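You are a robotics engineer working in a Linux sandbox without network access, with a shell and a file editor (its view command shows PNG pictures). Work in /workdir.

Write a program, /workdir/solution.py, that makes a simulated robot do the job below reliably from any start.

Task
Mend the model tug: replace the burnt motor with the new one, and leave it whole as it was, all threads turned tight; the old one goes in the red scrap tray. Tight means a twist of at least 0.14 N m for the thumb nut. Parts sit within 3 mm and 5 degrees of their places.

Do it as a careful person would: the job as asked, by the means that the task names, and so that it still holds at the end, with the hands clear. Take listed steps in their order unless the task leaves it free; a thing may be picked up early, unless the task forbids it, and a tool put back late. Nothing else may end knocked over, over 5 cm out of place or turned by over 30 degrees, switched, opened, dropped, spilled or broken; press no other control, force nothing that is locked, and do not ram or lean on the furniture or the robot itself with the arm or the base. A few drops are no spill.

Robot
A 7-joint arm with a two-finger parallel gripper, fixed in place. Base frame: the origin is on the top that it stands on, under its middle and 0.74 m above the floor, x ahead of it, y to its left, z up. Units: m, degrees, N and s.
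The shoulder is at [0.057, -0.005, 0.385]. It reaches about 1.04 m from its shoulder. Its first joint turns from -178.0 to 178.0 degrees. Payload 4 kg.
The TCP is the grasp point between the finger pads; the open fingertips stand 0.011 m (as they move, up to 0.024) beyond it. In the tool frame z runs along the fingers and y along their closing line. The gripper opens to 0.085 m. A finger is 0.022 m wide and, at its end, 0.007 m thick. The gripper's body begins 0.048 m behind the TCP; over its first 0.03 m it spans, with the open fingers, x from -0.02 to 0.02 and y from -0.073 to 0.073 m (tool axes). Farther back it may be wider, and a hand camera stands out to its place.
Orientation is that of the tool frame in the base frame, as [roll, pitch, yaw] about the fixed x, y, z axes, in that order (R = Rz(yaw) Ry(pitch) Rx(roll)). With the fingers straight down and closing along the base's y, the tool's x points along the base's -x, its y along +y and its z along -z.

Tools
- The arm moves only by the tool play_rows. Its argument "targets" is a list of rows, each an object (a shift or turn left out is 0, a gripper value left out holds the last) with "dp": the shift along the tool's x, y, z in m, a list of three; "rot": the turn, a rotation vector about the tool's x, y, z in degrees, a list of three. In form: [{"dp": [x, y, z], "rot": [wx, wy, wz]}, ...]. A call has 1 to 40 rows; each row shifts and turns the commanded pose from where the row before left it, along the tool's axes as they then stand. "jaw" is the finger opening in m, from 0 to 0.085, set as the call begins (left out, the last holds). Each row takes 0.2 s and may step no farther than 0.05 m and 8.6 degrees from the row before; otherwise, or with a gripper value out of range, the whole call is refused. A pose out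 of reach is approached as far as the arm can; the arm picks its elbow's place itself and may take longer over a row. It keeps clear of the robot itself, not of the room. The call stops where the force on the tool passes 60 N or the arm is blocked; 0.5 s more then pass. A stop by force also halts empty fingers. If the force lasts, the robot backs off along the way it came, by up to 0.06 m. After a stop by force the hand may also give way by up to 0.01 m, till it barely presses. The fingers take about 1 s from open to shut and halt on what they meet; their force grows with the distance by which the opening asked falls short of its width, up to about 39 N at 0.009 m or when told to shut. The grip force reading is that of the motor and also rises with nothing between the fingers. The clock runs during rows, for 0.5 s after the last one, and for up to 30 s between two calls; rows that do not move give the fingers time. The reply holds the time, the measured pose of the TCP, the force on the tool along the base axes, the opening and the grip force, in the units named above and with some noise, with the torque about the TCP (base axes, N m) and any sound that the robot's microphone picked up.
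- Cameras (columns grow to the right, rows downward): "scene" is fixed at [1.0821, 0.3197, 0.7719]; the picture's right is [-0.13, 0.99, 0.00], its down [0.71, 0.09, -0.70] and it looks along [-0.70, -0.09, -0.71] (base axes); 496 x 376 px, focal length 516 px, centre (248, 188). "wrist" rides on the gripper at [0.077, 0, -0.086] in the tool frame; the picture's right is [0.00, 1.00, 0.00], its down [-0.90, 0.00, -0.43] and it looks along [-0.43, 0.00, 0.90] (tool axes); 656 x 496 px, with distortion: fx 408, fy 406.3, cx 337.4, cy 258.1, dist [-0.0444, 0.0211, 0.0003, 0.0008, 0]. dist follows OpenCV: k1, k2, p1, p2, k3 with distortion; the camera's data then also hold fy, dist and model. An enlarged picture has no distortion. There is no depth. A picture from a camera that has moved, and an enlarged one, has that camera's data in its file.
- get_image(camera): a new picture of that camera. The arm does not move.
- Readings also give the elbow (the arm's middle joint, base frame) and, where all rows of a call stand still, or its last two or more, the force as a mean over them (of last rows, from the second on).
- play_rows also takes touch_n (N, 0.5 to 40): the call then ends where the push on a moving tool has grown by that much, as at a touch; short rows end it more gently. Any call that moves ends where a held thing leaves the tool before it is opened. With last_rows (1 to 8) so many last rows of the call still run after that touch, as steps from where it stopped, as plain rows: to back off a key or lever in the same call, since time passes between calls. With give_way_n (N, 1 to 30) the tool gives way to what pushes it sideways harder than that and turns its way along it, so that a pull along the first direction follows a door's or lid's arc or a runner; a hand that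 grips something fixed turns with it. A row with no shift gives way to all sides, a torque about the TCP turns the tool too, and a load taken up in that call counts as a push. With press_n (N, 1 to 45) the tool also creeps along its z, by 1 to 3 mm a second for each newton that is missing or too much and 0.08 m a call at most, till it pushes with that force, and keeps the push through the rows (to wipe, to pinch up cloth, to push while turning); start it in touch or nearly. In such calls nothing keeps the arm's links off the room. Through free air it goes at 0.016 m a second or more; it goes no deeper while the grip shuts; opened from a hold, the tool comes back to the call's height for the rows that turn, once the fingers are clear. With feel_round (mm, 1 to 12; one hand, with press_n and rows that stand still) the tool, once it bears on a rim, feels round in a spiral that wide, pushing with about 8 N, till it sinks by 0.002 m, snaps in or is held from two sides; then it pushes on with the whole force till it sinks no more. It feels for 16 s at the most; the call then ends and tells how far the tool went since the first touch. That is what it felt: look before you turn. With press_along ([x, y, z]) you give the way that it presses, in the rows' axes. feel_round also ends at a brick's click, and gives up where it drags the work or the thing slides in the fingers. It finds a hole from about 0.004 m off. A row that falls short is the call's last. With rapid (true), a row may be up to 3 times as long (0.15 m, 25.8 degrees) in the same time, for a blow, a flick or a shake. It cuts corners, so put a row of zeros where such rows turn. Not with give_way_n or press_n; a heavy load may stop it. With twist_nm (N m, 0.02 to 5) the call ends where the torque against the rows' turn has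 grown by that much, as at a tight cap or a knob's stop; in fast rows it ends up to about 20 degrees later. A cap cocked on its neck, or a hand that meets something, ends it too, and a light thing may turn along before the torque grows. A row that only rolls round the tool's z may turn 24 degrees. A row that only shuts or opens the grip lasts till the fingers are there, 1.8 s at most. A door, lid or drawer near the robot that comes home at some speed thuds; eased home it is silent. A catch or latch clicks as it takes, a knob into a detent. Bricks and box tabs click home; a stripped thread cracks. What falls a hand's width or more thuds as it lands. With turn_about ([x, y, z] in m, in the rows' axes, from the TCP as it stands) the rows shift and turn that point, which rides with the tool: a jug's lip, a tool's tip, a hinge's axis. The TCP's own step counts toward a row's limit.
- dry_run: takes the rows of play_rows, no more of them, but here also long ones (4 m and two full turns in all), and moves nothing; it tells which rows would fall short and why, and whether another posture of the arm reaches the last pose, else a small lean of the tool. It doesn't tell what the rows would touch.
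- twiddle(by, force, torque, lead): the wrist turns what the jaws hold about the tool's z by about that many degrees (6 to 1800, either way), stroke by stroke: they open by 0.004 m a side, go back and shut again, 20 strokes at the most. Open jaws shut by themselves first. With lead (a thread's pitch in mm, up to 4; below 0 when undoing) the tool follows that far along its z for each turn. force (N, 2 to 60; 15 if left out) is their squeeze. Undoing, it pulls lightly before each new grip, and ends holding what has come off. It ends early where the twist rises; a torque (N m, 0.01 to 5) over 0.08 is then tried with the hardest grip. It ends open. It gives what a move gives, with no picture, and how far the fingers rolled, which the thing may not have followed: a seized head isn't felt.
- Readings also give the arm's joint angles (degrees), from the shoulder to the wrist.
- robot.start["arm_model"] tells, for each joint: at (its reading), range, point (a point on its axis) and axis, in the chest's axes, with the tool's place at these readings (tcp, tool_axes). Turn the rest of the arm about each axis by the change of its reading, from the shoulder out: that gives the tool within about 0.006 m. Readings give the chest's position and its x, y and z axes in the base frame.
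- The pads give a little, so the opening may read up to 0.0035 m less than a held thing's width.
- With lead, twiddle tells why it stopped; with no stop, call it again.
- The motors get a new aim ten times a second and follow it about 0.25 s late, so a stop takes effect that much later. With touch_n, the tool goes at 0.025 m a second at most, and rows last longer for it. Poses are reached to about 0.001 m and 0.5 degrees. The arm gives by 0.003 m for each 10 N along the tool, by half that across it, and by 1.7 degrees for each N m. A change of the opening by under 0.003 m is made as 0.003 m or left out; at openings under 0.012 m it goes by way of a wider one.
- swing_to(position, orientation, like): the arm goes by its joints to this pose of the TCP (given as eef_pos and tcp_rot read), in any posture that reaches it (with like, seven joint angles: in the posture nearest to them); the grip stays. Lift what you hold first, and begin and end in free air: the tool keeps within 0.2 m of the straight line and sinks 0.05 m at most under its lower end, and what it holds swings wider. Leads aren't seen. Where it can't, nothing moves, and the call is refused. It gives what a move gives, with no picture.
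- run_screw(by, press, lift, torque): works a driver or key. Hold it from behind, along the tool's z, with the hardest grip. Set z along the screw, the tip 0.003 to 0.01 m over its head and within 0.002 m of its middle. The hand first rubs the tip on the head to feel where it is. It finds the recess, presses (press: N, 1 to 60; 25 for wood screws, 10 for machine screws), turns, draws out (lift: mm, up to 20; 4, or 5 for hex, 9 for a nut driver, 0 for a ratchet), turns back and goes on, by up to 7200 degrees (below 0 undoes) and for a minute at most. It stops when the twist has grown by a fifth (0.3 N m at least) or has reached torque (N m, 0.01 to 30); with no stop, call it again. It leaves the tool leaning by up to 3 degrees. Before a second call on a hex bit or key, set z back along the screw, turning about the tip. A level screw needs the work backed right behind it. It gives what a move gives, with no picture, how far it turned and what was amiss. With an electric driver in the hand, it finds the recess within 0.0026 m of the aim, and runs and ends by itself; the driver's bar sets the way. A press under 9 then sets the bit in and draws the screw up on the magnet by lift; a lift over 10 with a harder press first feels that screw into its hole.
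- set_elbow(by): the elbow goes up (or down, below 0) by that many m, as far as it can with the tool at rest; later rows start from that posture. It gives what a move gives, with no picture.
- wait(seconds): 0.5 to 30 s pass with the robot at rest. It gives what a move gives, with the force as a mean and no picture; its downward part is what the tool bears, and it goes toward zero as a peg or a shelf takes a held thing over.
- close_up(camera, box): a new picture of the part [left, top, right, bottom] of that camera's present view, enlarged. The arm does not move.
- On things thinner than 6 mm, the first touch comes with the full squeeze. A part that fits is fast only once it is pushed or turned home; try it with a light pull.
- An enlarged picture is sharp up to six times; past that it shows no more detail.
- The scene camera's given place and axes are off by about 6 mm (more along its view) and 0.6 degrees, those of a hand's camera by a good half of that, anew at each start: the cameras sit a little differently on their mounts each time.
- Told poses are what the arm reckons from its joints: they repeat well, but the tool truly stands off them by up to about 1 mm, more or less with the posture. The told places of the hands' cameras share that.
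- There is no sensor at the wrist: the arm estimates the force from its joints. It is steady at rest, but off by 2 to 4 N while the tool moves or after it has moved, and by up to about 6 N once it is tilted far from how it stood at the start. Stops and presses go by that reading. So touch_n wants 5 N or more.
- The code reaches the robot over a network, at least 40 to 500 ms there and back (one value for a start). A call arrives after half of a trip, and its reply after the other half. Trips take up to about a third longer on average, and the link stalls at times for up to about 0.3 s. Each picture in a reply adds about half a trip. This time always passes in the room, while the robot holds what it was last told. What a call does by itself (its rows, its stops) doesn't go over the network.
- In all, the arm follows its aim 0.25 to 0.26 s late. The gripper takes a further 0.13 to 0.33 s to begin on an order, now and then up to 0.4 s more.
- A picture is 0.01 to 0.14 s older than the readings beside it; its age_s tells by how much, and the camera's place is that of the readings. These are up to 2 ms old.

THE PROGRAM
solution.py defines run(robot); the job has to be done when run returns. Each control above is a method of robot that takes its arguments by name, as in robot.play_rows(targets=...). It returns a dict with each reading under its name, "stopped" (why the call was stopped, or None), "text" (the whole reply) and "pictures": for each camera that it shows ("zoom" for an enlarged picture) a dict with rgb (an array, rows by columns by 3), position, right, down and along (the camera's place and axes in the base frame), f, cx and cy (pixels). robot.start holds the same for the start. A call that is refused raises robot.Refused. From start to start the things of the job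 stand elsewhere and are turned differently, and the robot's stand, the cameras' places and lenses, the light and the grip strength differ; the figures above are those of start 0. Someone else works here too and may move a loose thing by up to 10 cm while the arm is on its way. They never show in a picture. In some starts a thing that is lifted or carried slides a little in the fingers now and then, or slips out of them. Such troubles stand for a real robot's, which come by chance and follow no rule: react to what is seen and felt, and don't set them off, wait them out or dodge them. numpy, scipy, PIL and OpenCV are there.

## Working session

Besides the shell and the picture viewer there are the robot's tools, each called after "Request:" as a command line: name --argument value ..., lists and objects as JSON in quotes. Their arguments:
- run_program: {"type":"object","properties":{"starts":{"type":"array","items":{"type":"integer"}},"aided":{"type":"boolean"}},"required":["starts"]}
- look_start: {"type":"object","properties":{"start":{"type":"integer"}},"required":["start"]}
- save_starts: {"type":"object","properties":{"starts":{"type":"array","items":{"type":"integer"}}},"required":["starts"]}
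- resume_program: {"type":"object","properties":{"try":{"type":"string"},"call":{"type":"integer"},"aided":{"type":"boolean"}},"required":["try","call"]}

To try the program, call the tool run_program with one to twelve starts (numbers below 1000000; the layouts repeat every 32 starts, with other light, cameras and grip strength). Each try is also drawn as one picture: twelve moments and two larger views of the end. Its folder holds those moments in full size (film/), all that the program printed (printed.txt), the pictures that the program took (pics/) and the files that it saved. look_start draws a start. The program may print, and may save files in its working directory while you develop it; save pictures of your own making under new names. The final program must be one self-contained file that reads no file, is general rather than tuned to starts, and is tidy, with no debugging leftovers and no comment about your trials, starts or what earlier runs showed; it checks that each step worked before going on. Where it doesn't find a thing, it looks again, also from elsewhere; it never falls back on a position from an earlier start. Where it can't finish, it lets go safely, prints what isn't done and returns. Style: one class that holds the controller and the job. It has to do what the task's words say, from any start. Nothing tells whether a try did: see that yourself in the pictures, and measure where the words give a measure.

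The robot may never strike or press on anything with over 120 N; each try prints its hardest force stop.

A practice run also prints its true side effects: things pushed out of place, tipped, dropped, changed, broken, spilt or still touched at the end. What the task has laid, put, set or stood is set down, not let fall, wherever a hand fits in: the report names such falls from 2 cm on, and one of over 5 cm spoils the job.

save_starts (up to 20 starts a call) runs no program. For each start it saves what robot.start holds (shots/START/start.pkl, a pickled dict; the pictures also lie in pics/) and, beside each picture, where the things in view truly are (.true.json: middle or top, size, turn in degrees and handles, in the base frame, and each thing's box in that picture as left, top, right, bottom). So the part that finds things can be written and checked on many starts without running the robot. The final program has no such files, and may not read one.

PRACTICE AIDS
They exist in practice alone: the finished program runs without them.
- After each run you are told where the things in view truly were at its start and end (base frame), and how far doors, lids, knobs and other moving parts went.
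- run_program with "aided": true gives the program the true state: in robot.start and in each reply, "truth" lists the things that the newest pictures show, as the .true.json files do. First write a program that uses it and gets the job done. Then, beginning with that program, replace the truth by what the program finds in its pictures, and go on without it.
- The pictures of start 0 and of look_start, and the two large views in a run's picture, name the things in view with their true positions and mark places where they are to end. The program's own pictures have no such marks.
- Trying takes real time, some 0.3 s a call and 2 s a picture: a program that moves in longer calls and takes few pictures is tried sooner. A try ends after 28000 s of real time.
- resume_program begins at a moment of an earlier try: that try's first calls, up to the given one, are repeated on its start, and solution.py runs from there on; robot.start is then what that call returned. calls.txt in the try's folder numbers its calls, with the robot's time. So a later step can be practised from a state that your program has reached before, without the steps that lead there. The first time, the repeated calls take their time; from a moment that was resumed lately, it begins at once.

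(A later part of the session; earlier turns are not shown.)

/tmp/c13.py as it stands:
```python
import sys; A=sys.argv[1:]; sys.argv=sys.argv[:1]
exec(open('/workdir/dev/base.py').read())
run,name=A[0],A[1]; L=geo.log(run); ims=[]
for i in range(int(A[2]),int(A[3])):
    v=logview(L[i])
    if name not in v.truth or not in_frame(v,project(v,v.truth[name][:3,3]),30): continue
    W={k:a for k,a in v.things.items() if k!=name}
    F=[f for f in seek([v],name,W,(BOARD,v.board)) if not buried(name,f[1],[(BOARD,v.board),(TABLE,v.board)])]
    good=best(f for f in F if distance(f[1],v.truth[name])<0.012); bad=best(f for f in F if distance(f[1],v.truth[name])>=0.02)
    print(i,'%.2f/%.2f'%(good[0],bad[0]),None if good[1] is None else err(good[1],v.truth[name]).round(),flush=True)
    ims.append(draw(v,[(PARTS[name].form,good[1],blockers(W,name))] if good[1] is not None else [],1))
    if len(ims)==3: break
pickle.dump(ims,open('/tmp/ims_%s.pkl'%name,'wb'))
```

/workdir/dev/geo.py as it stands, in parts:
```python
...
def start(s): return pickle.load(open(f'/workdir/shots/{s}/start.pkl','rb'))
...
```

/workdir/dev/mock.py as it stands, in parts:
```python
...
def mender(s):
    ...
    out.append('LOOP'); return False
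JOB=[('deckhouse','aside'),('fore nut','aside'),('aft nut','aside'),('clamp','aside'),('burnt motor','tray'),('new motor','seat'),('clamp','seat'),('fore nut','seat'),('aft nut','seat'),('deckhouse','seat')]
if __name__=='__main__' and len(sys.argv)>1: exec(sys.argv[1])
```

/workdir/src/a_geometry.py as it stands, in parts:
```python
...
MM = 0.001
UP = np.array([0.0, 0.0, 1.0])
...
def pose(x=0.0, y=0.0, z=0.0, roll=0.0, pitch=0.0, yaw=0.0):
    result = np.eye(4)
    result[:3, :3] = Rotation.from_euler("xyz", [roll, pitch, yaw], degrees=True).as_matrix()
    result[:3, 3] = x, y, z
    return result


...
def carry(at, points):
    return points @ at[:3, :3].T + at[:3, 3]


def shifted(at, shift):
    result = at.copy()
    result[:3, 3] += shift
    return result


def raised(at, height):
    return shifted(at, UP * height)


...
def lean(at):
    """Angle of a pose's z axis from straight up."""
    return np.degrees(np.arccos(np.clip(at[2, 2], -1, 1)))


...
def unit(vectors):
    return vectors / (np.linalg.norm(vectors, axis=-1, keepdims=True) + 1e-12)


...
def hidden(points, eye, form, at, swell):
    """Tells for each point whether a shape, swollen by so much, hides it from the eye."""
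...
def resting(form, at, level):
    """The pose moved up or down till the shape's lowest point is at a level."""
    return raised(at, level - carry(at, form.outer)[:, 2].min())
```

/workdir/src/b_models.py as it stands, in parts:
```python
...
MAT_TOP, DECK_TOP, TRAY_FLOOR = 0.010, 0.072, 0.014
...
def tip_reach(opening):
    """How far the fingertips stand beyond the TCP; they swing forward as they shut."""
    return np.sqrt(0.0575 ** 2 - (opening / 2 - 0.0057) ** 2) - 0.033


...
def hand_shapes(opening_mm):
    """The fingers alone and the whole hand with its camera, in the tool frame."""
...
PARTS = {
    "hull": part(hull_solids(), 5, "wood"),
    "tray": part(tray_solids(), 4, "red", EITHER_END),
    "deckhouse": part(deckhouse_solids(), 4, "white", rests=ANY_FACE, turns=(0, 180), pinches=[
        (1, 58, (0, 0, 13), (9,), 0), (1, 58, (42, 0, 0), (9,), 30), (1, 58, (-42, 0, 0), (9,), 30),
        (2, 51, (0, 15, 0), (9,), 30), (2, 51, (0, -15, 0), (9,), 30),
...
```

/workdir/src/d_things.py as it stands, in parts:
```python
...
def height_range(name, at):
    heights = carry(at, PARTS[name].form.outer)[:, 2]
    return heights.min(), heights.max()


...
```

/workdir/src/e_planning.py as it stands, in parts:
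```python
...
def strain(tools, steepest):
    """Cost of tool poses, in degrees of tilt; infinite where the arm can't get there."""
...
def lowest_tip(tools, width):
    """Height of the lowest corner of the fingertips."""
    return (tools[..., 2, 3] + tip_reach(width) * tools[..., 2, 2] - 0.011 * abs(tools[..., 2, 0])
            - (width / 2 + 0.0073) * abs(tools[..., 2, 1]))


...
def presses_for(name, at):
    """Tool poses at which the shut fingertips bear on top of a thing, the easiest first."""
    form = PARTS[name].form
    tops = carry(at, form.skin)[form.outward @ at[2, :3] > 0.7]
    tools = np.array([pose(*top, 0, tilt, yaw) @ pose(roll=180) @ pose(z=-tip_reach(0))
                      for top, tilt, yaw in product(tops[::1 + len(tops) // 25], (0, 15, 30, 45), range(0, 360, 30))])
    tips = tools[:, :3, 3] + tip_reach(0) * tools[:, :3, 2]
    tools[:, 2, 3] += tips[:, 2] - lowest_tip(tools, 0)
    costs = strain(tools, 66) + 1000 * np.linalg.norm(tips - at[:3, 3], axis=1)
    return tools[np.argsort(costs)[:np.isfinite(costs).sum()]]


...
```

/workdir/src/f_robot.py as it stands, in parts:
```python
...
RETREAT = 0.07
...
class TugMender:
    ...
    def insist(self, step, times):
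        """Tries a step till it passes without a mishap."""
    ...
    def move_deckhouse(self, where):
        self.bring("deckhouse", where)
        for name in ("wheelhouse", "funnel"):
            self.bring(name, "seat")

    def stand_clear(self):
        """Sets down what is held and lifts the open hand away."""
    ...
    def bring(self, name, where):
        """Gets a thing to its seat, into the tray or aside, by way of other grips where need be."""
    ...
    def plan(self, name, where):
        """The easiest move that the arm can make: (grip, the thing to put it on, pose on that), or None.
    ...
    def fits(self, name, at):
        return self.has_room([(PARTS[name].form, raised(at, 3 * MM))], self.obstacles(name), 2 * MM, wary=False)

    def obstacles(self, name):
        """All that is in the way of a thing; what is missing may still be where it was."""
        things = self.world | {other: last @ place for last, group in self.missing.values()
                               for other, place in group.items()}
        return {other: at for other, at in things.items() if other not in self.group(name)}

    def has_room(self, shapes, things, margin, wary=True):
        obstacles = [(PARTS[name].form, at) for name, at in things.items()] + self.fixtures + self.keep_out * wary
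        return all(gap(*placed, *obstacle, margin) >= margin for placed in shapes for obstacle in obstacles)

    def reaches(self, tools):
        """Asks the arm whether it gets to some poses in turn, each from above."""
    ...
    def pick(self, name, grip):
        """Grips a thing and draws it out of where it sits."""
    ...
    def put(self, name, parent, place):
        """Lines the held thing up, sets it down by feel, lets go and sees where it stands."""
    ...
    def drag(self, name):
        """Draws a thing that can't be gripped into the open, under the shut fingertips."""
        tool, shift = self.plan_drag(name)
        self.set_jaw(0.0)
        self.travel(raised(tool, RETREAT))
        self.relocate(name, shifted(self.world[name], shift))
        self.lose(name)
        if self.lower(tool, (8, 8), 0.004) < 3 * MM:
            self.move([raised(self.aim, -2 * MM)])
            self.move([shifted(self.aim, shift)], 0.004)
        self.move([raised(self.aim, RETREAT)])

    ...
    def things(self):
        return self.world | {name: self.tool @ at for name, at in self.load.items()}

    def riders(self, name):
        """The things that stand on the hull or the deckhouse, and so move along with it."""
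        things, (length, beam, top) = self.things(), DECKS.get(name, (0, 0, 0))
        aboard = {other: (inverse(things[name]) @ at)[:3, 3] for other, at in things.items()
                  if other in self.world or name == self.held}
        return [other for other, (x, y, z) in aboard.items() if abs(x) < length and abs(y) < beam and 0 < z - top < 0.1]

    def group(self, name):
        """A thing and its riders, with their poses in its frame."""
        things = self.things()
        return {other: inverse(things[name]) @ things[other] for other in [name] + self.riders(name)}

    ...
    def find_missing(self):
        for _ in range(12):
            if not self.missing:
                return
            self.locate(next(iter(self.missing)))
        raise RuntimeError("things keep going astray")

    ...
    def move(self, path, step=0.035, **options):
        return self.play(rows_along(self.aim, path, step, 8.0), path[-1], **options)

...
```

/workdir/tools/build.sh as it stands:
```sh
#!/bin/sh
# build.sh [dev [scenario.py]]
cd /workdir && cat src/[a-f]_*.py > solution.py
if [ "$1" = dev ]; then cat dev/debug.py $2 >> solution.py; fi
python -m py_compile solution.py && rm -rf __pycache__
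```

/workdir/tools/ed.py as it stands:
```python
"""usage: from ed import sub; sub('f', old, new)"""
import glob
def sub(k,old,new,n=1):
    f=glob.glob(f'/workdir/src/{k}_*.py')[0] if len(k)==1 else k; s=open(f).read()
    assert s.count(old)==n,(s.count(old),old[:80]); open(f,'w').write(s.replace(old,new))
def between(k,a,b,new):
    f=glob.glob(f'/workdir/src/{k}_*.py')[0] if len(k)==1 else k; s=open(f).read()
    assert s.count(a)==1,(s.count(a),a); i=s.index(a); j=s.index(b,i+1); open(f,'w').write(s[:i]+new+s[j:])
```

View /workdir/view/a.png

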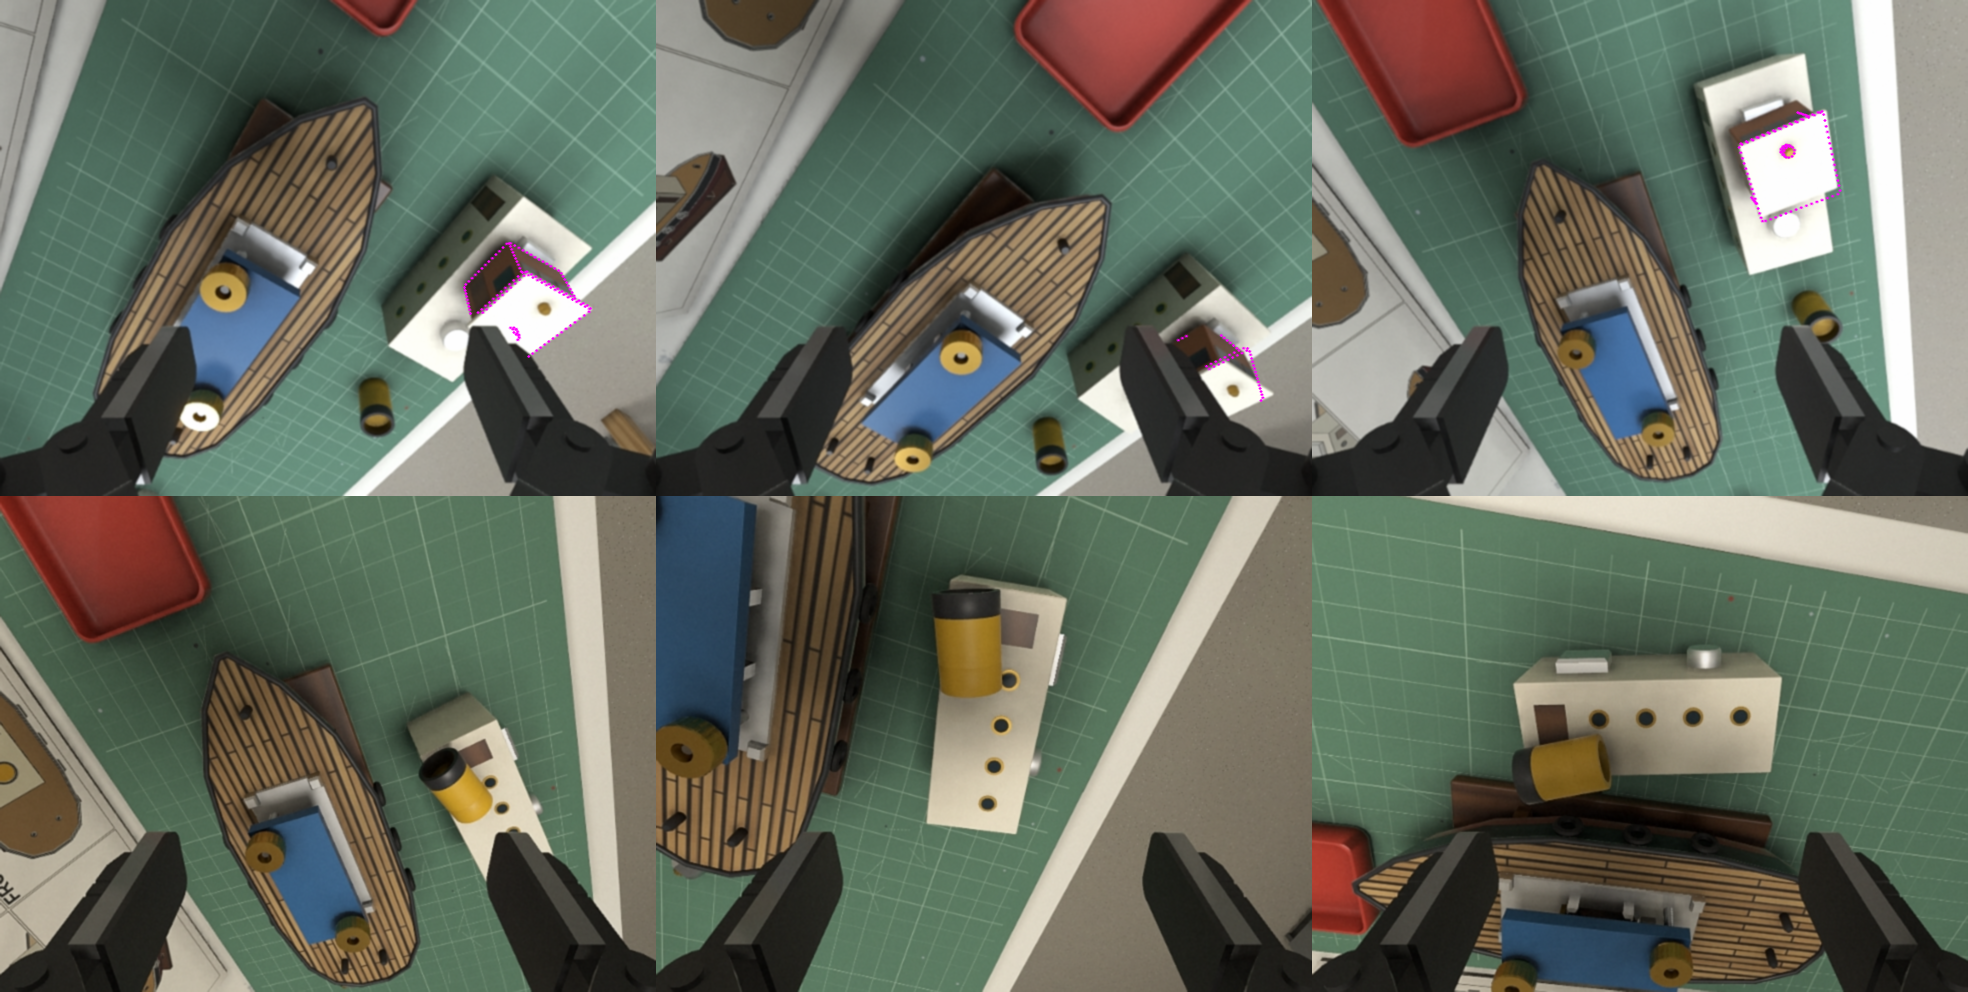

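```bash
cd /workdir && grep -nE "locate|seek.*deckhouse" runs/037_start1/detail.txt | cut -c1-250 | head; python /tmp/c13.py 037_start1 funnel 20 70
```

```text
18:  71.4 locate tray -> None  cpu11
25: 105.4 locate new motor -> None  cpu30
39: 155.5 seek [#13] deckhouse  [. (0.0 0.0 0.0|0.0 0.0 0.0)] -> [[0.4206 (-408.7 -47.4 35.6|0.0 0.0 89.9)] [0.3431 (107.1 179.6 35.6|0.0 -0.0 -1.6)] [0.2828 (-401.7 -48.6 39.0|90.0 0.0 -90.0)]]  cpu20
42: 189.0 seek [#14 #15] deckhouse  [. (-408.7 -47.4 35.6|0.0 0.0 89.9)] -> [[0.2269 (-364.7 175.3 35.6|0.0 -0.0 180.0)] [0.1676 (-348.4 168.5 39.0|-90.0 -0.0 -0.1)] [0.1622 (-348.1 168.5 39.0|90.0 0.0 179.9)]]  cpu11
43: 189.0 seek [#15 #14] deckhouse  [. (-408.7 -47.4 35.6|0.0 0.0 89.9)] -> [[0.2919 (-282.4 175.1 35.6|0.0 -0.0 -0.3)] [0.2013 (-287.2 168.2 39.0|90.0 0.0 179.6)] [0.187 (-286.9 168.2 39.0|-90.0 -0.0 -0.4)]]  cpu10
45: 222.5 seek [#16] deckhouse  [. (0.0 0.0 0.0|0.0 0.0 0.0)] -> [[0.2839 (171.4 175.4 39.0|90.0 0.0 -179.7)] [0.2617 (171.8 175.4 39.0|-90.0 -0.0 0.3)] [0.1189 (-139.0 187.3 39.0|-90.0 0.0 16.8)]]  cpu22
47: 248.4 seek [#17] deckhouse  [. (0.0 0.0 0.0|0.0 0.0 0.0)] -> [[0.5145 (-10.4 -125.0 39.0|90.0 -0.0 10.2)] [0.3421 (-33.4 -129.0 73.4|79.9 90.0 0.0)] [0.3154 (-33.4 -129.0 73.4|100.1 -90.0 0.0)]]  cpu19
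50: 278.1 seek [#18 #19] deckhouse  [. (-10.4 -125.0 39.0|90.0 -0.0 10.2)] -> [[0.04597 (-225.4 -268.8 35.6|-0.0 -0.0 -177.2)] [0.00403 (-93.2 -413.1 35.6|-0.0 -0.0 61.7)] [-0.02577 (-195.4 -326.9 73.4|-138.3 90.0 0.0)]]  cpu9
51: 278.1 seek [#19 #18] deckhouse  [. (-10.4 -125.0 39.0|90.0 -0.0 10.2)] -> [[0.4525 (40.0 -235.4 39.0|90.0 0.0 0.3)] [0.4404 (37.3 -235.4 39.0|-90.0 -0.0 -179.8)] [0.4378 (55.5 -238.8 35.6|-0.0 -0.0 0.3)]]  cpu11
56: 278.1 locate deckhouse -> None  cpu115
20 0.69/0.31 [ -1.  -1.   1.  71.  68. -71.]
21 0.63/0.34 [ -1.  -1.   1.  70.  69. -70.]
22 0.59/0.14 [ -1.   1.   1.  70.  69. -70.]
```

```bash
cd /workdir && PYTHONPATH=tools python - <<'E'
from ed import *
between('f','    def riders(self, name):','    def group(self, name):','''    def riders(self, name):
        """The things that stand on the hull or the deckhouse, and so move along with it."""
        things, (length, beam, low, high) = self.things(), DECKS.get(name, (0, 0, 0, 0))
        aboard = {other: (inverse(things[name]) @ things[other])[:3, 3]
                  for other in (self.load if name == self.held else self.world)}
        return [other for other, (x, y, z) in aboard.items() if abs(x) < length and abs(y) < beam and low < z < high]

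''')
between('f','# Half the length, half','DECK_BERTHS = {','''# Half the length, half the width and the range of heights of the room on top of a thing.
DECKS = {"hull": (0.14, 0.05, 0.06, 0.2), "deckhouse": (0.064, 0.029, 0.025, 0.055)}
''')
E
grep -n "def take_up" -A4 src/f_robot.py
cat > /tmp/m1.py <<'E'
import sys; A=sys.argv[1:]; sys.argv=sys.argv[:1]
exec(open('/workdir/dev/mock.py').read())
for s in range(int(A[0]),32,2):
    m=mender(s); out=[]; t=time.time()
    ok=all(bring(m,n,w,out) for n,w in JOB)
    print(s,ok,len(out),'%.0fs'%(time.time()-t),' | '.join(o for o in out if o.startswith('new m')) if len(out)>10 else '',flush=True)
E
python /tmp/m1.py 0 > /tmp/o1 2>&1 & python /tmp/m1.py 1 > /tmp/o2 2>&1; wait; cat /tmp/o1 /tmp/o2 | sort -n
```

```text
415:    def take_up(self, name):
416-        self.load = {other: inverse(self.tool) @ self.world.pop(other) for other in self.group(name)}
417-        self.held, self.width = name, self.opening
418-
419-    def let_go(self, opening):
0 True 10 1s 
1 True 10 1s 
2 True 10 1s 
3 True 10 2s 
4 True 10 1s 
5 True 10 1s 
6 True 10 1s 
7 True 11 6s new m>(-40 110 20|0) w51 c20 t0/0 j72/75 6s | new m>hull w24 c0 t0/0 j-14/0
8 True 10 1s 
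9 True 10 1s 
10 True 11 4s new m>(-80 110 20|0) w51 c20 t0/0 j74/89 3s | new m>hull w24 c0 t0/0 j-1/12
11 True 10 1s 
12 True 10 1s 
13 True 10 1s 
14 True 10 2s 
15 True 10 1s 
16 True 10 1s 
17 True 11 4s new m>(-50 110 20|0) w51 c20 t0/0 j-70/89 3s | new m>hull w24 c0 t0/0 j-1/12
18 True 10 1s 
19 True 10 1s 
20 True 10 1s 
21 True 10 1s 
22 True 10 1s 
23 True 10 1s 
24 True 10 1s 
25 True 10 1s 
26 True 10 1s 
27 True 11 3s new m>(-10 110 20|0) w51 c20 t0/0 j114/-93 2s | new m>hull w24 c0 t0/0 j-3/9
28 True 10 1s 
29 True 11 3s new m>(-40 110 20|0) w51 c20 t0/0 j80/-93 2s | new m>hull w24 c0 t0/0 j-3/9
30 True 10 1s 
31 True 10 1s 
```

```bash
cd /workdir && cat > dev/sc_drag.py <<'E'
def scenario(m):
    """drags parts over the mat"""
    rng=np.random.default_rng(int(abs(sum(m.robot.start['joint angles']))*10))
    def plan_drag(name):
        at,others=m.world[name],m.obstacles(name); tilt=rng.choice([0,15,30,45])
        for yaw in rng.permutation(range(0,360,20)):
            shift=0.04*pose(yaw=yaw)[:3,0]; y=carry(inverse(m.board),at[:3,3]+shift)[1]
            if not(-0.18<y<0.12 and all(m.fits(name,shifted(at,shift*s)) for s in (0.5,1,1.3))): continue
            for tool in presses_for(name,at):
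                if abs(180-lean(tool)-tilt)>3: continue
                path=[shifted(tool,shift*k/4+UP*rise) for k in range(5) for rise in (0,0.03,RETREAT)]
                if m.has_room([(hand_shapes(0)[1],each) for each in path],others,2*MM) and m.reaches([tool]):
                    S.update(at=at,shift=shift,tilt=tilt); return tool,shift
        raise RuntimeError('no drag')
    S={}; m.plan_drag=plan_drag
    def test(name):
        for k in range(2):
            try: m.drag(name)
            except (RuntimeError,InterruptedError) as e: print(name,e); m.find_missing(); continue
            m.find_missing(); d=m.world[name][:3,3]-S['at'][:3,3]
            print(name,'tilt',S['tilt'],'along %.0f aside %.0f lean %.0f'%(d@unit(S['shift'])*1000,np.linalg.norm(np.cross(d,unit(S['shift'])))*1000,lean(m.world[name])))
    m.insist(m.survey,4); m.find_missing(); test('new motor')
    m.move_deckhouse('aside'); m.bring('fore nut','aside')
    mv=m.plan('fore nut','mat'); m.pick('fore nut',mv[0]); m.put('fore nut',*mv[1:]); test('fore nut')
    m.stand_clear()
E
tools/build.sh dev dev/sc_drag.py
```

```text
(no output)
```

Request:
run_program --starts '[0,1,3,5]' --aided true

```text
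start 0: the program ran to its end; ended at 476 s after 207 calls; force stops 0; side effects: none; picture: runs/038_start0/film.png
truly, at the start (base frame, m): new motor middle [0.313, 0.251, 0.02], turned -167.0 degrees; tug deckhouse middle [0.462, 0.26, 0.102], turned 45.0 degrees; tug wheelhouse middle [0.486, 0.284, 0.143], turned 45.0 degrees; yellow funnel middle [0.44, 0.238, 0.143], turned 45.0 degrees; tug tray top [0.592, 0.461, 0.014], turned 45.0 degrees; tug hull middle [0.462, 0.26, 0.062], turned 45.0 degrees; tug repair board middle [0.483, 0.238, 0.005], turned 45.0 degrees
truly, at the end (base frame, m): new motor middle [0.35, 0.264, 0.02], turned -167.0 degrees; blue motor clamp middle [0.462, 0.259, 0.099], turned 45.0 degrees; tug deckhouse middle [0.563, 0.162, 0.04], turned 30.0 degrees; tug wheelhouse middle [0.592, 0.179, 0.081], turned 30.0 degrees; yellow funnel middle [0.537, 0.147, 0.081], turned 30.0 degrees; thumb nut middle [0.443, 0.222, 0.11], turned 45.0 degrees; thumb nut middle [0.446, 0.401, 0.017], turned -95.0 degrees; tug tray top [0.592, 0.461, 0.014], turned 45.0 degrees; tug hull middle [0.462, 0.259, 0.062], turned 45.0 degrees; leaflet middle [0.271, 0.49, 0.133], turned 39.0 degrees; red scrap tray middle [0.592, 0.461, 0.021], turned 45.0 degrees; tug repair board middle [0.483, 0.238, 0.005], turned 45.0 degrees
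new motor tilt 30 along 39 aside 0 lean 0
new motor tilt 30 along 0 aside 0 lean 0
fore nut tilt 15 along 1 aside 1 lean 0
fore nut no drag
t 475.8 pics 38

start 1: the program ran to its end; ended at 484 s after 238 calls; force stops 0; side effects: none; picture: runs/038_start1/film.png
truly, at the start (base frame, m): new motor middle [0.319, -0.109, 0.02], turned -37.0 degrees; tug deckhouse middle [0.51, -0.143, 0.102], turned 0.0 degrees; tug wheelhouse middle [0.544, -0.143, 0.143], turned 0.0 degrees; yellow funnel middle [0.48, -0.143, 0.143], turned 0.0 degrees; tug tray top [0.745, -0.093, 0.014], turned 0.0 degrees; leaflet middle [0.545, 0.121, 0.133], turned 0.0 degrees
truly, at the end (base frame, m): new motor middle [0.311, -0.048, 0.02], turned -37.0 degrees; blue motor clamp middle [0.51, -0.143, 0.099], turned 0.0 degrees; tug deckhouse middle [0.51, -0.284, 0.04], turned -15.0 degrees; tug wheelhouse middle [0.542, -0.292, 0.081], turned -15.0 degrees; yellow funnel middle [0.481, -0.276, 0.081], turned -15.0 degrees; thumb nut middle [0.47, -0.156, 0.11], turned 0.0 degrees; thumb nut middle [0.635, -0.051, 0.017], turned -151.0 degrees; tug tray top [0.745, -0.093, 0.014], turned 0.0 degrees; leaflet middle [0.545, 0.121, 0.133], turned 0.0 degrees; tug hull middle [0.51, -0.143, 0.062], turned 0.0 degrees; red scrap tray middle [0.745, -0.093, 0.021], turned 0.0 degrees; tug repair board middle [0.51, -0.173, 0.005], turned 0.0 degrees
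new motor tilt 45 along 42 aside 1 lean 0
new motor tilt 45 along 39 aside 1 lean 0
fore nut tilt 45 along 40 aside 4 lean 0
fore nut tilt 15 along -0 aside 0 lean 0
t 483.6 pics 41

start 3: the program ran to its end; ended at 466 s after 238 calls; force stops 0; side effects: none; picture: runs/038_start3/film.png
truly, at the start (base frame, m): new motor middle [0.164, 0.242, 0.02], turned -78.0 degrees; tug deckhouse middle [0.093, 0.51, 0.102], turned 90.0 degrees; tug wheelhouse middle [0.093, 0.544, 0.143], turned 90.0 degrees; yellow funnel middle [0.093, 0.48, 0.143], turned 90.0 degrees; tug tray top [0.043, 0.745, 0.014], turned 90.0 degrees; tug hull middle [0.093, 0.51, 0.062], turned 90.0 degrees; tug repair board middle [0.123, 0.51, 0.005], turned 90.0 degrees
truly, at the end (base frame, m): new motor middle [0.129, 0.271, 0.02], turned -77.0 degrees; blue motor clamp middle [0.093, 0.51, 0.099], turned 90.0 degrees; tug deckhouse middle [0.234, 0.512, 0.04], turned 75.0 degrees; tug wheelhouse middle [0.243, 0.545, 0.081], turned 75.0 degrees; yellow funnel middle [0.226, 0.483, 0.081], turned 75.0 degrees; thumb nut middle [0.106, 0.47, 0.11], turned 90.0 degrees; thumb nut middle [-0.006, 0.605, 0.017], turned -25.0 degrees; tug tray top [0.043, 0.745, 0.014], turned 90.0 degrees; tug hull middle [0.093, 0.51, 0.062], turned 90.0 degrees; leaflet middle [-0.211, 0.519, 0.133], turned 87.0 degrees; red scrap tray middle [0.043, 0.745, 0.021], turned 90.0 degrees; tug repair board middle [0.123, 0.51, 0.005], turned 90.0 degrees
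new motor tilt 30 along 40 aside 1 lean 0
new motor tilt 45 along -1 aside 6 lean 0
fore nut tilt 30 along 9 aside 7 lean 0
fore nut tilt 0 along 0 aside 0 lean 0
t 465.5 pics 41

start 5: the program ran to its end; ended at 464 s after 238 calls; force stops 0; side effects: none; picture: runs/038_start5/film.png
truly, at the start (base frame, m): new motor middle [0.277, -0.115, 0.02], turned 117.0 degrees; tug deckhouse middle [0.51, -0.043, 0.102], turned 0.0 degrees; tug wheelhouse middle [0.544, -0.043, 0.143], turned 0.0 degrees; yellow funnel middle [0.48, -0.043, 0.143], turned 0.0 degrees; tug tray top [0.745, 0.007, 0.014], turned 0.0 degrees; leaflet middle [0.508, 0.25, 0.133], turned 1.0 degrees; tug hull middle [0.51, -0.043, 0.062], turned 0.0 degrees; tug repair board middle [0.51, -0.073, 0.005], turned 0.0 degrees
truly, at the end (base frame, m): new motor middle [0.254, -0.179, 0.02], turned 117.0 degrees; blue motor clamp middle [0.51, -0.043, 0.099], turned 1.0 degrees; tug deckhouse middle [0.508, -0.183, 0.04], turned -15.0 degrees; tug wheelhouse middle [0.541, -0.192, 0.081], turned -15.0 degrees; yellow funnel middle [0.479, -0.175, 0.081], turned -15.0 degrees; thumb nut middle [0.47, -0.056, 0.11], turned 0.0 degrees; thumb nut middle [0.704, -0.067, 0.017], turned -175.0 degrees; tug tray top [0.745, 0.007, 0.014], turned 0.0 degrees; red scrap tray middle [0.745, 0.007, 0.021], turned 0.0 degrees; tug hull middle [0.51, -0.043, 0.062], turned 0.0 degrees; tug repair board middle [0.51, -0.073, 0.005], turned 0.0 degrees; leaflet middle [0.508, 0.25, 0.133], turned 1.0 degrees
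new motor tilt 45 along 40 aside 1 lean 0
new motor tilt 45 along 38 aside 0 lean 0
fore nut tilt 0 along -0 aside 0 lean 0
fore nut tilt 30 along -13 aside 66 lean 0
t 464.1 pics 41
```

```bash
cd /workdir; for s in 0 1 3 5; do echo == $s; grep -B4 " drag " runs/038_start$s/detail.txt | grep -E "lower|drag|STOP|SHORT" | cut -c1-170; done; grep -n "" runs/038_start3/calls.txt | sed -n '36,50p' | cut -c1-260
```

```text
== 0
 126.5 SHORT row 1
 132.3 lower (-105.3 107.0 56.3|180.0 30.0 14.6) [8 8] 0.004 -> -0.0003723 [0.8, 0.0, 1.8] 
 136.8 drag new motor -> None  
 204.1 SHORT row 1
 209.6 lower (-64.5 91.8 56.3|180.0 30.0 14.6) [8 8] 0.004 -> -0.002272 [0.2, -0.3, 3.0] 
 214.2 drag new motor -> None  
 450.4 lower (95.3 116.7 40.7|180.0 15.0 14.6) [8 8] 0.004 -> 0.007161 [1.4, 1.1, 1.1] 
 452.1 drag fore nut -> None  
 469.2 drag fore nut !! RuntimeError('no drag')
== 1
 125.8 SHORT row 1
 131.6 lower (-193.9 14.7 54.7|-180.0 45.0 -119.9) [8 8] 0.004 -> -0.000702 [0.7, -0.6, 1.4] 
 136.0 drag new motor -> None  
 183.1 SHORT row 1
 185.8 SHORT row 1
 191.7 lower (-148.2 74.3 54.7|180.0 45.0 30.1) [8 8] 0.004 -> -0.000402 [-0.7, -0.4, 2.0] 
 196.4 drag new motor -> None  
 407.8 SHORT row 1
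 413.4 lower (66.5 117.9 49.0|-180.0 45.0 -179.9) [8 8] 0.004 -> -0.004302 [2.2, -0.7, 1.5] 
 418.0 drag fore nut -> None  
 458.7 lower (131.4 96.6 40.7|180.0 15.0 0.1) [8 8] 0.004 -> 0.006761 [0.3, -2.3, 2.5] 
 459.9 drag fore nut -> None  
== 3
 116.7 SHORT row 1
 122.5 lower (-265.0 -77.0 56.3|180.0 30.0 -30.2) [8 8] 0.004 -> 2.765e-05 [2.4, -1.2, -0.1] 
 127.2 drag new motor -> None  
 161.1 SHORT row 1
 163.3 SHORT row 1
 169.2 lower (-235.6 -48.8 54.7|180.0 45.0 -30.2) [8 8] 0.004 -> -2.025e-06 [1.6, -1.2, -0.7] 
 173.7 drag new motor -> None  
 387.6 SHORT row 1
 393.5 lower (81.0 116.4 50.6|180.0 30.0 149.8) [8 8] 0.004 -> -0.0005723 [-0.8, -0.4, 1.0] 
 398.2 drag fore nut -> None  
 439.4 lower (94.3 103.3 38.7|180.0 0.0 59.8) [8 8] 0.004 -> 0.009083 [0.8, -1.1, 0.3] 
 440.5 drag fore nut -> None  
== 5
 118.6 SHORT row 1
 120.9 SHORT row 1
 126.7 lower (-220.1 -75.4 54.7|180.0 45.0 -29.5) [8 8] 0.004 -> -0.000202 [1.5, 0.0, 0.3] 
 131.1 drag new motor -> None  
 171.4 SHORT row 1
 177.2 lower (-214.0 -114.6 54.7|180.0 45.0 -29.5) [8 8] 0.004 -> 9.798e-05 [0.0, 0.2, 0.3] 
 182.0 drag new motor -> None  
 399.7 lower (162.7 -76.6 38.7|180.0 0.0 0.5) [8 8] 0.004 -> 0.009083 [-0.7, 0.8, 2.7] 
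 400.9 drag fore nut -> None  
 428.9 SHORT row 1
 434.5 lower (160.7 -96.6 41.0|180.0 30.0 -89.5) [8 8] 0.004 -> -0.002872 [-2.8, 0.4, 0.1] 
 439.3 drag fore nut -> None  
36:36 99.1 s play_rows
37:37 99.1 s get_image
38:38 110.1 s dry_run
39:39 112.1 s play_rows
40:40 112.9 s play_rows
41:41 114.6 s play_rows
42:42 115.8 s play_rows
43:43 116.7 s set_elbow
44:44 122.5 s play_rows
45:45 123.2 s play_rows
46:46 126.0 s play_rows
47:47 127.2 s play_rows
48:48 127.3 s dry_run
49:49 128.5 s play_rows
50:50 129.9 s play_rows
```

```bash
cd /workdir && PYTHONPATH=tools python - <<'E'
from ed import *
sub('e','''    tops = carry(at, form.skin)[form.outward @ at[2, :3] > 0.7]
''','''    tops = carry(at, form.skin)[form.outward @ at[2, :3] > 0.7]
    tops = tops[~hidden(tops, at[:3, 3] + 10 * UP, form, at, -0.05 * MM)]
''')
sub('f','self.move([raised(self.aim, -2 * MM)])','self.move([raised(self.aim, -3 * MM)])')
sub('dev/sc_drag.py',"m.find_missing(); test('new motor')","m.find_missing()")
sub('dev/sc_drag.py',"for k in range(2):","for k in range(4):")
sub('dev/sc_drag.py',"tilt=rng.choice([0,15,30,45])","tilt=rng.choice([0,15,30,30,45])")
E
python - <<'E'
import sys; sys.argv=sys.argv[:1]
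exec(open('/workdir/dev/mock.py').read())
for name in ('fore nut','clamp','new motor','burnt motor','funnel','wheelhouse','deckhouse'):
    th=PARTS[name]; o=[]
    for rest in th.rests:
        at=resting(th.form,pose(.45,0,0,yaw=20)@rest,MAT_TOP)
        try: T=presses_for(name,at); o.append('%d:%.0f'%(len(T),1000*(height_range(name,at)[1]-lowest_tip(T[0],0))))
        except Exception as e: o.append(repr(e)[:40])
    print(name,o)
E
tools/build.sh dev dev/sc_drag.py
```

```text
fore nut ['886:0', '888:0', '792:4', '176:5']
clamp ['1069:0', '1069:0', '745:0', '306:0']
new motor ['878:0', '881:1', '176:-0']
burnt motor ['833:0', '1007:0', '613:11']
funnel ["IndexError('too many indices for array: ", '522:0', '1054:1']
wheelhouse ['830:5', '747:0', '918:2', '912:2', '873:3', '864:3']
deckhouse ['919:9', '1009:0', '959:0', '958:0', '909:0', '913:0']
```

```bash
cd /workdir && PYTHONPATH=tools python - <<'E'
from ed import *
sub('e','''    tools = np.array([pose(*top, 0, tilt, yaw) @ pose(roll=180) @ pose(z=-tip_reach(0))
                      for top, tilt, yaw in product(tops[::1 + len(tops) // 25], (0, 15, 30, 45), range(0, 360, 30))])
''','''    ways = product(tops[::1 + len(tops) // 25], (0, 15, 30, 45), range(0, 360, 30))
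    tools = np.reshape([pose(*top, 0, tilt, yaw) @ pose(roll=180) @ pose(z=-tip_reach(0)) for top, tilt, yaw in ways],
                       (-1, 4, 4))
''')
E
python - <<'E'
import sys; sys.argv=sys.argv[:1]
exec(open('/workdir/dev/mock.py').read())
print(presses_for('funnel',pose(.45,0,.03)).shape)
E
tools/build.sh dev dev/sc_drag.py
```

```text
(0, 4, 4)
```

Request:
run_program --starts '[1,5]' --aided true

```text
start 1: the program ran to its end; ended at 460 s after 242 calls; force stops 0; side effects: none; picture: runs/039_start1/film.png
truly, at the start (base frame, m): new motor middle [0.319, -0.109, 0.02], turned -37.0 degrees; tug deckhouse middle [0.51, -0.143, 0.102], turned 0.0 degrees; tug wheelhouse middle [0.544, -0.143, 0.143], turned 0.0 degrees; yellow funnel middle [0.48, -0.143, 0.143], turned 0.0 degrees; tug tray top [0.745, -0.093, 0.014], turned 0.0 degrees; leaflet middle [0.545, 0.121, 0.133], turned 0.0 degrees
truly, at the end (base frame, m): new motor middle [0.319, -0.109, 0.02], turned -37.0 degrees; blue motor clamp middle [0.51, -0.144, 0.099], turned 0.0 degrees; tug deckhouse middle [0.51, -0.283, 0.04], turned -15.0 degrees; tug wheelhouse middle [0.542, -0.292, 0.081], turned -15.0 degrees; yellow funnel middle [0.481, -0.275, 0.081], turned -15.0 degrees; thumb nut middle [0.47, -0.157, 0.11], turned 0.0 degrees; thumb nut middle [0.632, -0.052, 0.02], turned -146.0 degrees; tug tray top [0.746, -0.094, 0.014], turned -1.0 degrees; leaflet middle [0.545, 0.121, 0.133], turned 0.0 degrees; red scrap tray middle [0.746, -0.094, 0.021], turned -1.0 degrees; tug hull middle [0.51, -0.144, 0.062], turned 0.0 degrees; tug repair board middle [0.51, -0.173, 0.005], turned 0.0 degrees
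fore nut tilt 45 along 43 aside 4 lean 0
fore nut tilt 45 along 6 aside 3 lean 48
fore nut tilt 30 along -1 aside 2 lean 48
fore nut tilt 30 along -0 aside 0 lean 48
t 459.9 pics 41

start 5: the program ran to its end; ended at 446 s after 239 calls; force stops 0; side effects: none; picture: runs/039_start5/film.png
truly, at the start (base frame, m): new motor middle [0.277, -0.115, 0.02], turned 117.0 degrees; tug deckhouse middle [0.51, -0.043, 0.102], turned 0.0 degrees; tug wheelhouse middle [0.544, -0.043, 0.143], turned 0.0 degrees; yellow funnel middle [0.48, -0.043, 0.143], turned 0.0 degrees; tug tray top [0.745, 0.007, 0.014], turned 0.0 degrees; leaflet middle [0.508, 0.25, 0.133], turned 1.0 degrees; tug hull middle [0.51, -0.043, 0.062], turned 0.0 degrees; tug repair board middle [0.51, -0.073, 0.005], turned 0.0 degrees
truly, at the end (base frame, m): new motor middle [0.277, -0.115, 0.02], turned 117.0 degrees; blue motor clamp middle [0.51, -0.043, 0.099], turned 0.0 degrees; tug deckhouse middle [0.51, -0.183, 0.04], turned -15.0 degrees; tug wheelhouse middle [0.542, -0.192, 0.081], turned -15.0 degrees; yellow funnel middle [0.481, -0.175, 0.081], turned -15.0 degrees; thumb nut middle [0.47, -0.056, 0.11], turned 0.0 degrees; thumb nut middle [0.7, -0.088, 0.017], turned -38.0 degrees; tug tray top [0.745, 0.007, 0.014], turned 0.0 degrees; red scrap tray middle [0.745, 0.007, 0.021], turned 0.0 degrees; tug hull middle [0.51, -0.043, 0.062], turned 0.0 degrees; tug repair board middle [0.51, -0.073, 0.005], turned 0.0 degrees; leaflet middle [0.508, 0.25, 0.133], turned 1.0 degrees
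fore nut tilt 45 along -1 aside 1 lean 0
fore nut tilt 45 along -2 aside 0 lean 0
fore nut tilt 0 along 38 aside 1 lean 0
fore nut tilt 30 along 6 aside 8 lean 0
t 445.7 pics 41
```

```bash
cd /workdir && PYTHONPATH=tools python - <<'E'
from ed import *
between('e','def presses_for','def mat_in_view','''def presses_for(name, at):
    """Tool poses at which the lowest edge of the shut fingertips bears on top of a thing, the easiest first."""
    form = PARTS[name].form
    tops = carry(at, form.skin)[form.outward @ at[2, :3] > 0.7]
    tops = tops[tops[:, 2] > tops[:, 2].max(initial=0) - 4 * MM]
    tools, costs = [], []
    for top, tilt, yaw in product(tops[::1 + len(tops) // 40], (0, 15, 30, 45), range(0, 360, 30)):
        tools.append(pose(*top, 0, tilt, yaw) @ pose(roll=180) @ pose(-0.011 * (tilt > 0), 0, -tip_reach(0)))
        costs.append(strain(tools[-1], 66) + 4000 * np.linalg.norm((top - at[:3, 3])[:2]))
    return [tools[index] for index in np.argsort(costs) if np.isfinite(costs[index])]


''')
E
tools/build.sh dev dev/sc_drag.py
```

```text
(no output)
```

Request:
run_program --starts '[1,5]' --aided true

```text
start 1: the program ran to its end; ended at 524 s after 265 calls; force stops 0; side effects: none; picture: runs/040_start1/film.png
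truly, at the start (base frame, m): new motor middle [0.319, -0.109, 0.02], turned -37.0 degrees; tug deckhouse middle [0.51, -0.143, 0.102], turned 0.0 degrees; tug wheelhouse middle [0.544, -0.143, 0.143], turned 0.0 degrees; yellow funnel middle [0.48, -0.143, 0.143], turned 0.0 degrees; tug tray top [0.745, -0.093, 0.014], turned 0.0 degrees; leaflet middle [0.545, 0.121, 0.133], turned 0.0 degrees
truly, at the end (base frame, m): new motor middle [0.319, -0.109, 0.02], turned -37.0 degrees; blue motor clamp middle [0.51, -0.144, 0.099], turned 0.0 degrees; tug deckhouse middle [0.51, -0.283, 0.04], turned -15.0 degrees; tug wheelhouse middle [0.543, -0.292, 0.081], turned -15.0 degrees; yellow funnel middle [0.481, -0.275, 0.081], turned -15.0 degrees; thumb nut middle [0.47, -0.156, 0.11], turned 0.0 degrees; thumb nut middle [0.658, -0.068, 0.017], turned 8.0 degrees; tug tray top [0.745, -0.093, 0.014], turned 0.0 degrees; red scrap tray middle [0.745, -0.093, 0.021], turned 0.0 degrees; tug hull middle [0.51, -0.144, 0.062], turned 0.0 degrees; leaflet middle [0.545, 0.121, 0.133], turned 0.0 degrees; tug repair board middle [0.51, -0.173, 0.005], turned 0.0 degrees
fore nut tilt 45 along 39 aside 1 lean 0
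fore nut tilt 45 along 6 aside 3 lean 48
fore nut tilt 30 along -24 aside 5 lean 180
fore nut tilt 30 along 36 aside 0 lean 180
t 524.3 pics 47

start 5: the program ran to its end; ended at 474 s after 240 calls; force stops 0; side effects: none; picture: runs/040_start5/film.png
truly, at the start (base frame, m): new motor middle [0.277, -0.115, 0.02], turned 117.0 degrees; tug deckhouse middle [0.51, -0.043, 0.102], turned 0.0 degrees; tug wheelhouse middle [0.544, -0.043, 0.143], turned 0.0 degrees; yellow funnel middle [0.48, -0.043, 0.143], turned 0.0 degrees; tug tray top [0.745, 0.007, 0.014], turned 0.0 degrees; leaflet middle [0.508, 0.25, 0.133], turned 1.0 degrees; tug hull middle [0.51, -0.043, 0.062], turned 0.0 degrees; tug repair board middle [0.51, -0.073, 0.005], turned 0.0 degrees
truly, at the end (base frame, m): new motor middle [0.277, -0.115, 0.02], turned 117.0 degrees; blue motor clamp middle [0.51, -0.043, 0.099], turned 1.0 degrees; tug deckhouse middle [0.508, -0.183, 0.04], turned -15.0 degrees; tug wheelhouse middle [0.541, -0.192, 0.081], turned -15.0 degrees; yellow funnel middle [0.479, -0.175, 0.081], turned -15.0 degrees; thumb nut middle [0.47, -0.056, 0.11], turned 0.0 degrees; thumb nut middle [0.524, 0.073, 0.017], turned -6.0 degrees; tug tray top [0.745, 0.007, 0.014], turned 0.0 degrees; tug hull middle [0.51, -0.043, 0.062], turned 0.0 degrees; leaflet middle [0.508, 0.25, 0.133], turned 1.0 degrees; tug repair board middle [0.51, -0.073, 0.005], turned 0.0 degrees; red scrap tray middle [0.745, 0.007, 0.021], turned 0.0 degrees
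fore nut tilt 45 along 9 aside 3 lean 48
fore nut tilt 45 along -8 aside 5 lean 0
fore nut tilt 0 along 39 aside 0 lean 0
fore nut tilt 30 along 38 aside 1 lean 0
t 474.2 pics 41
```

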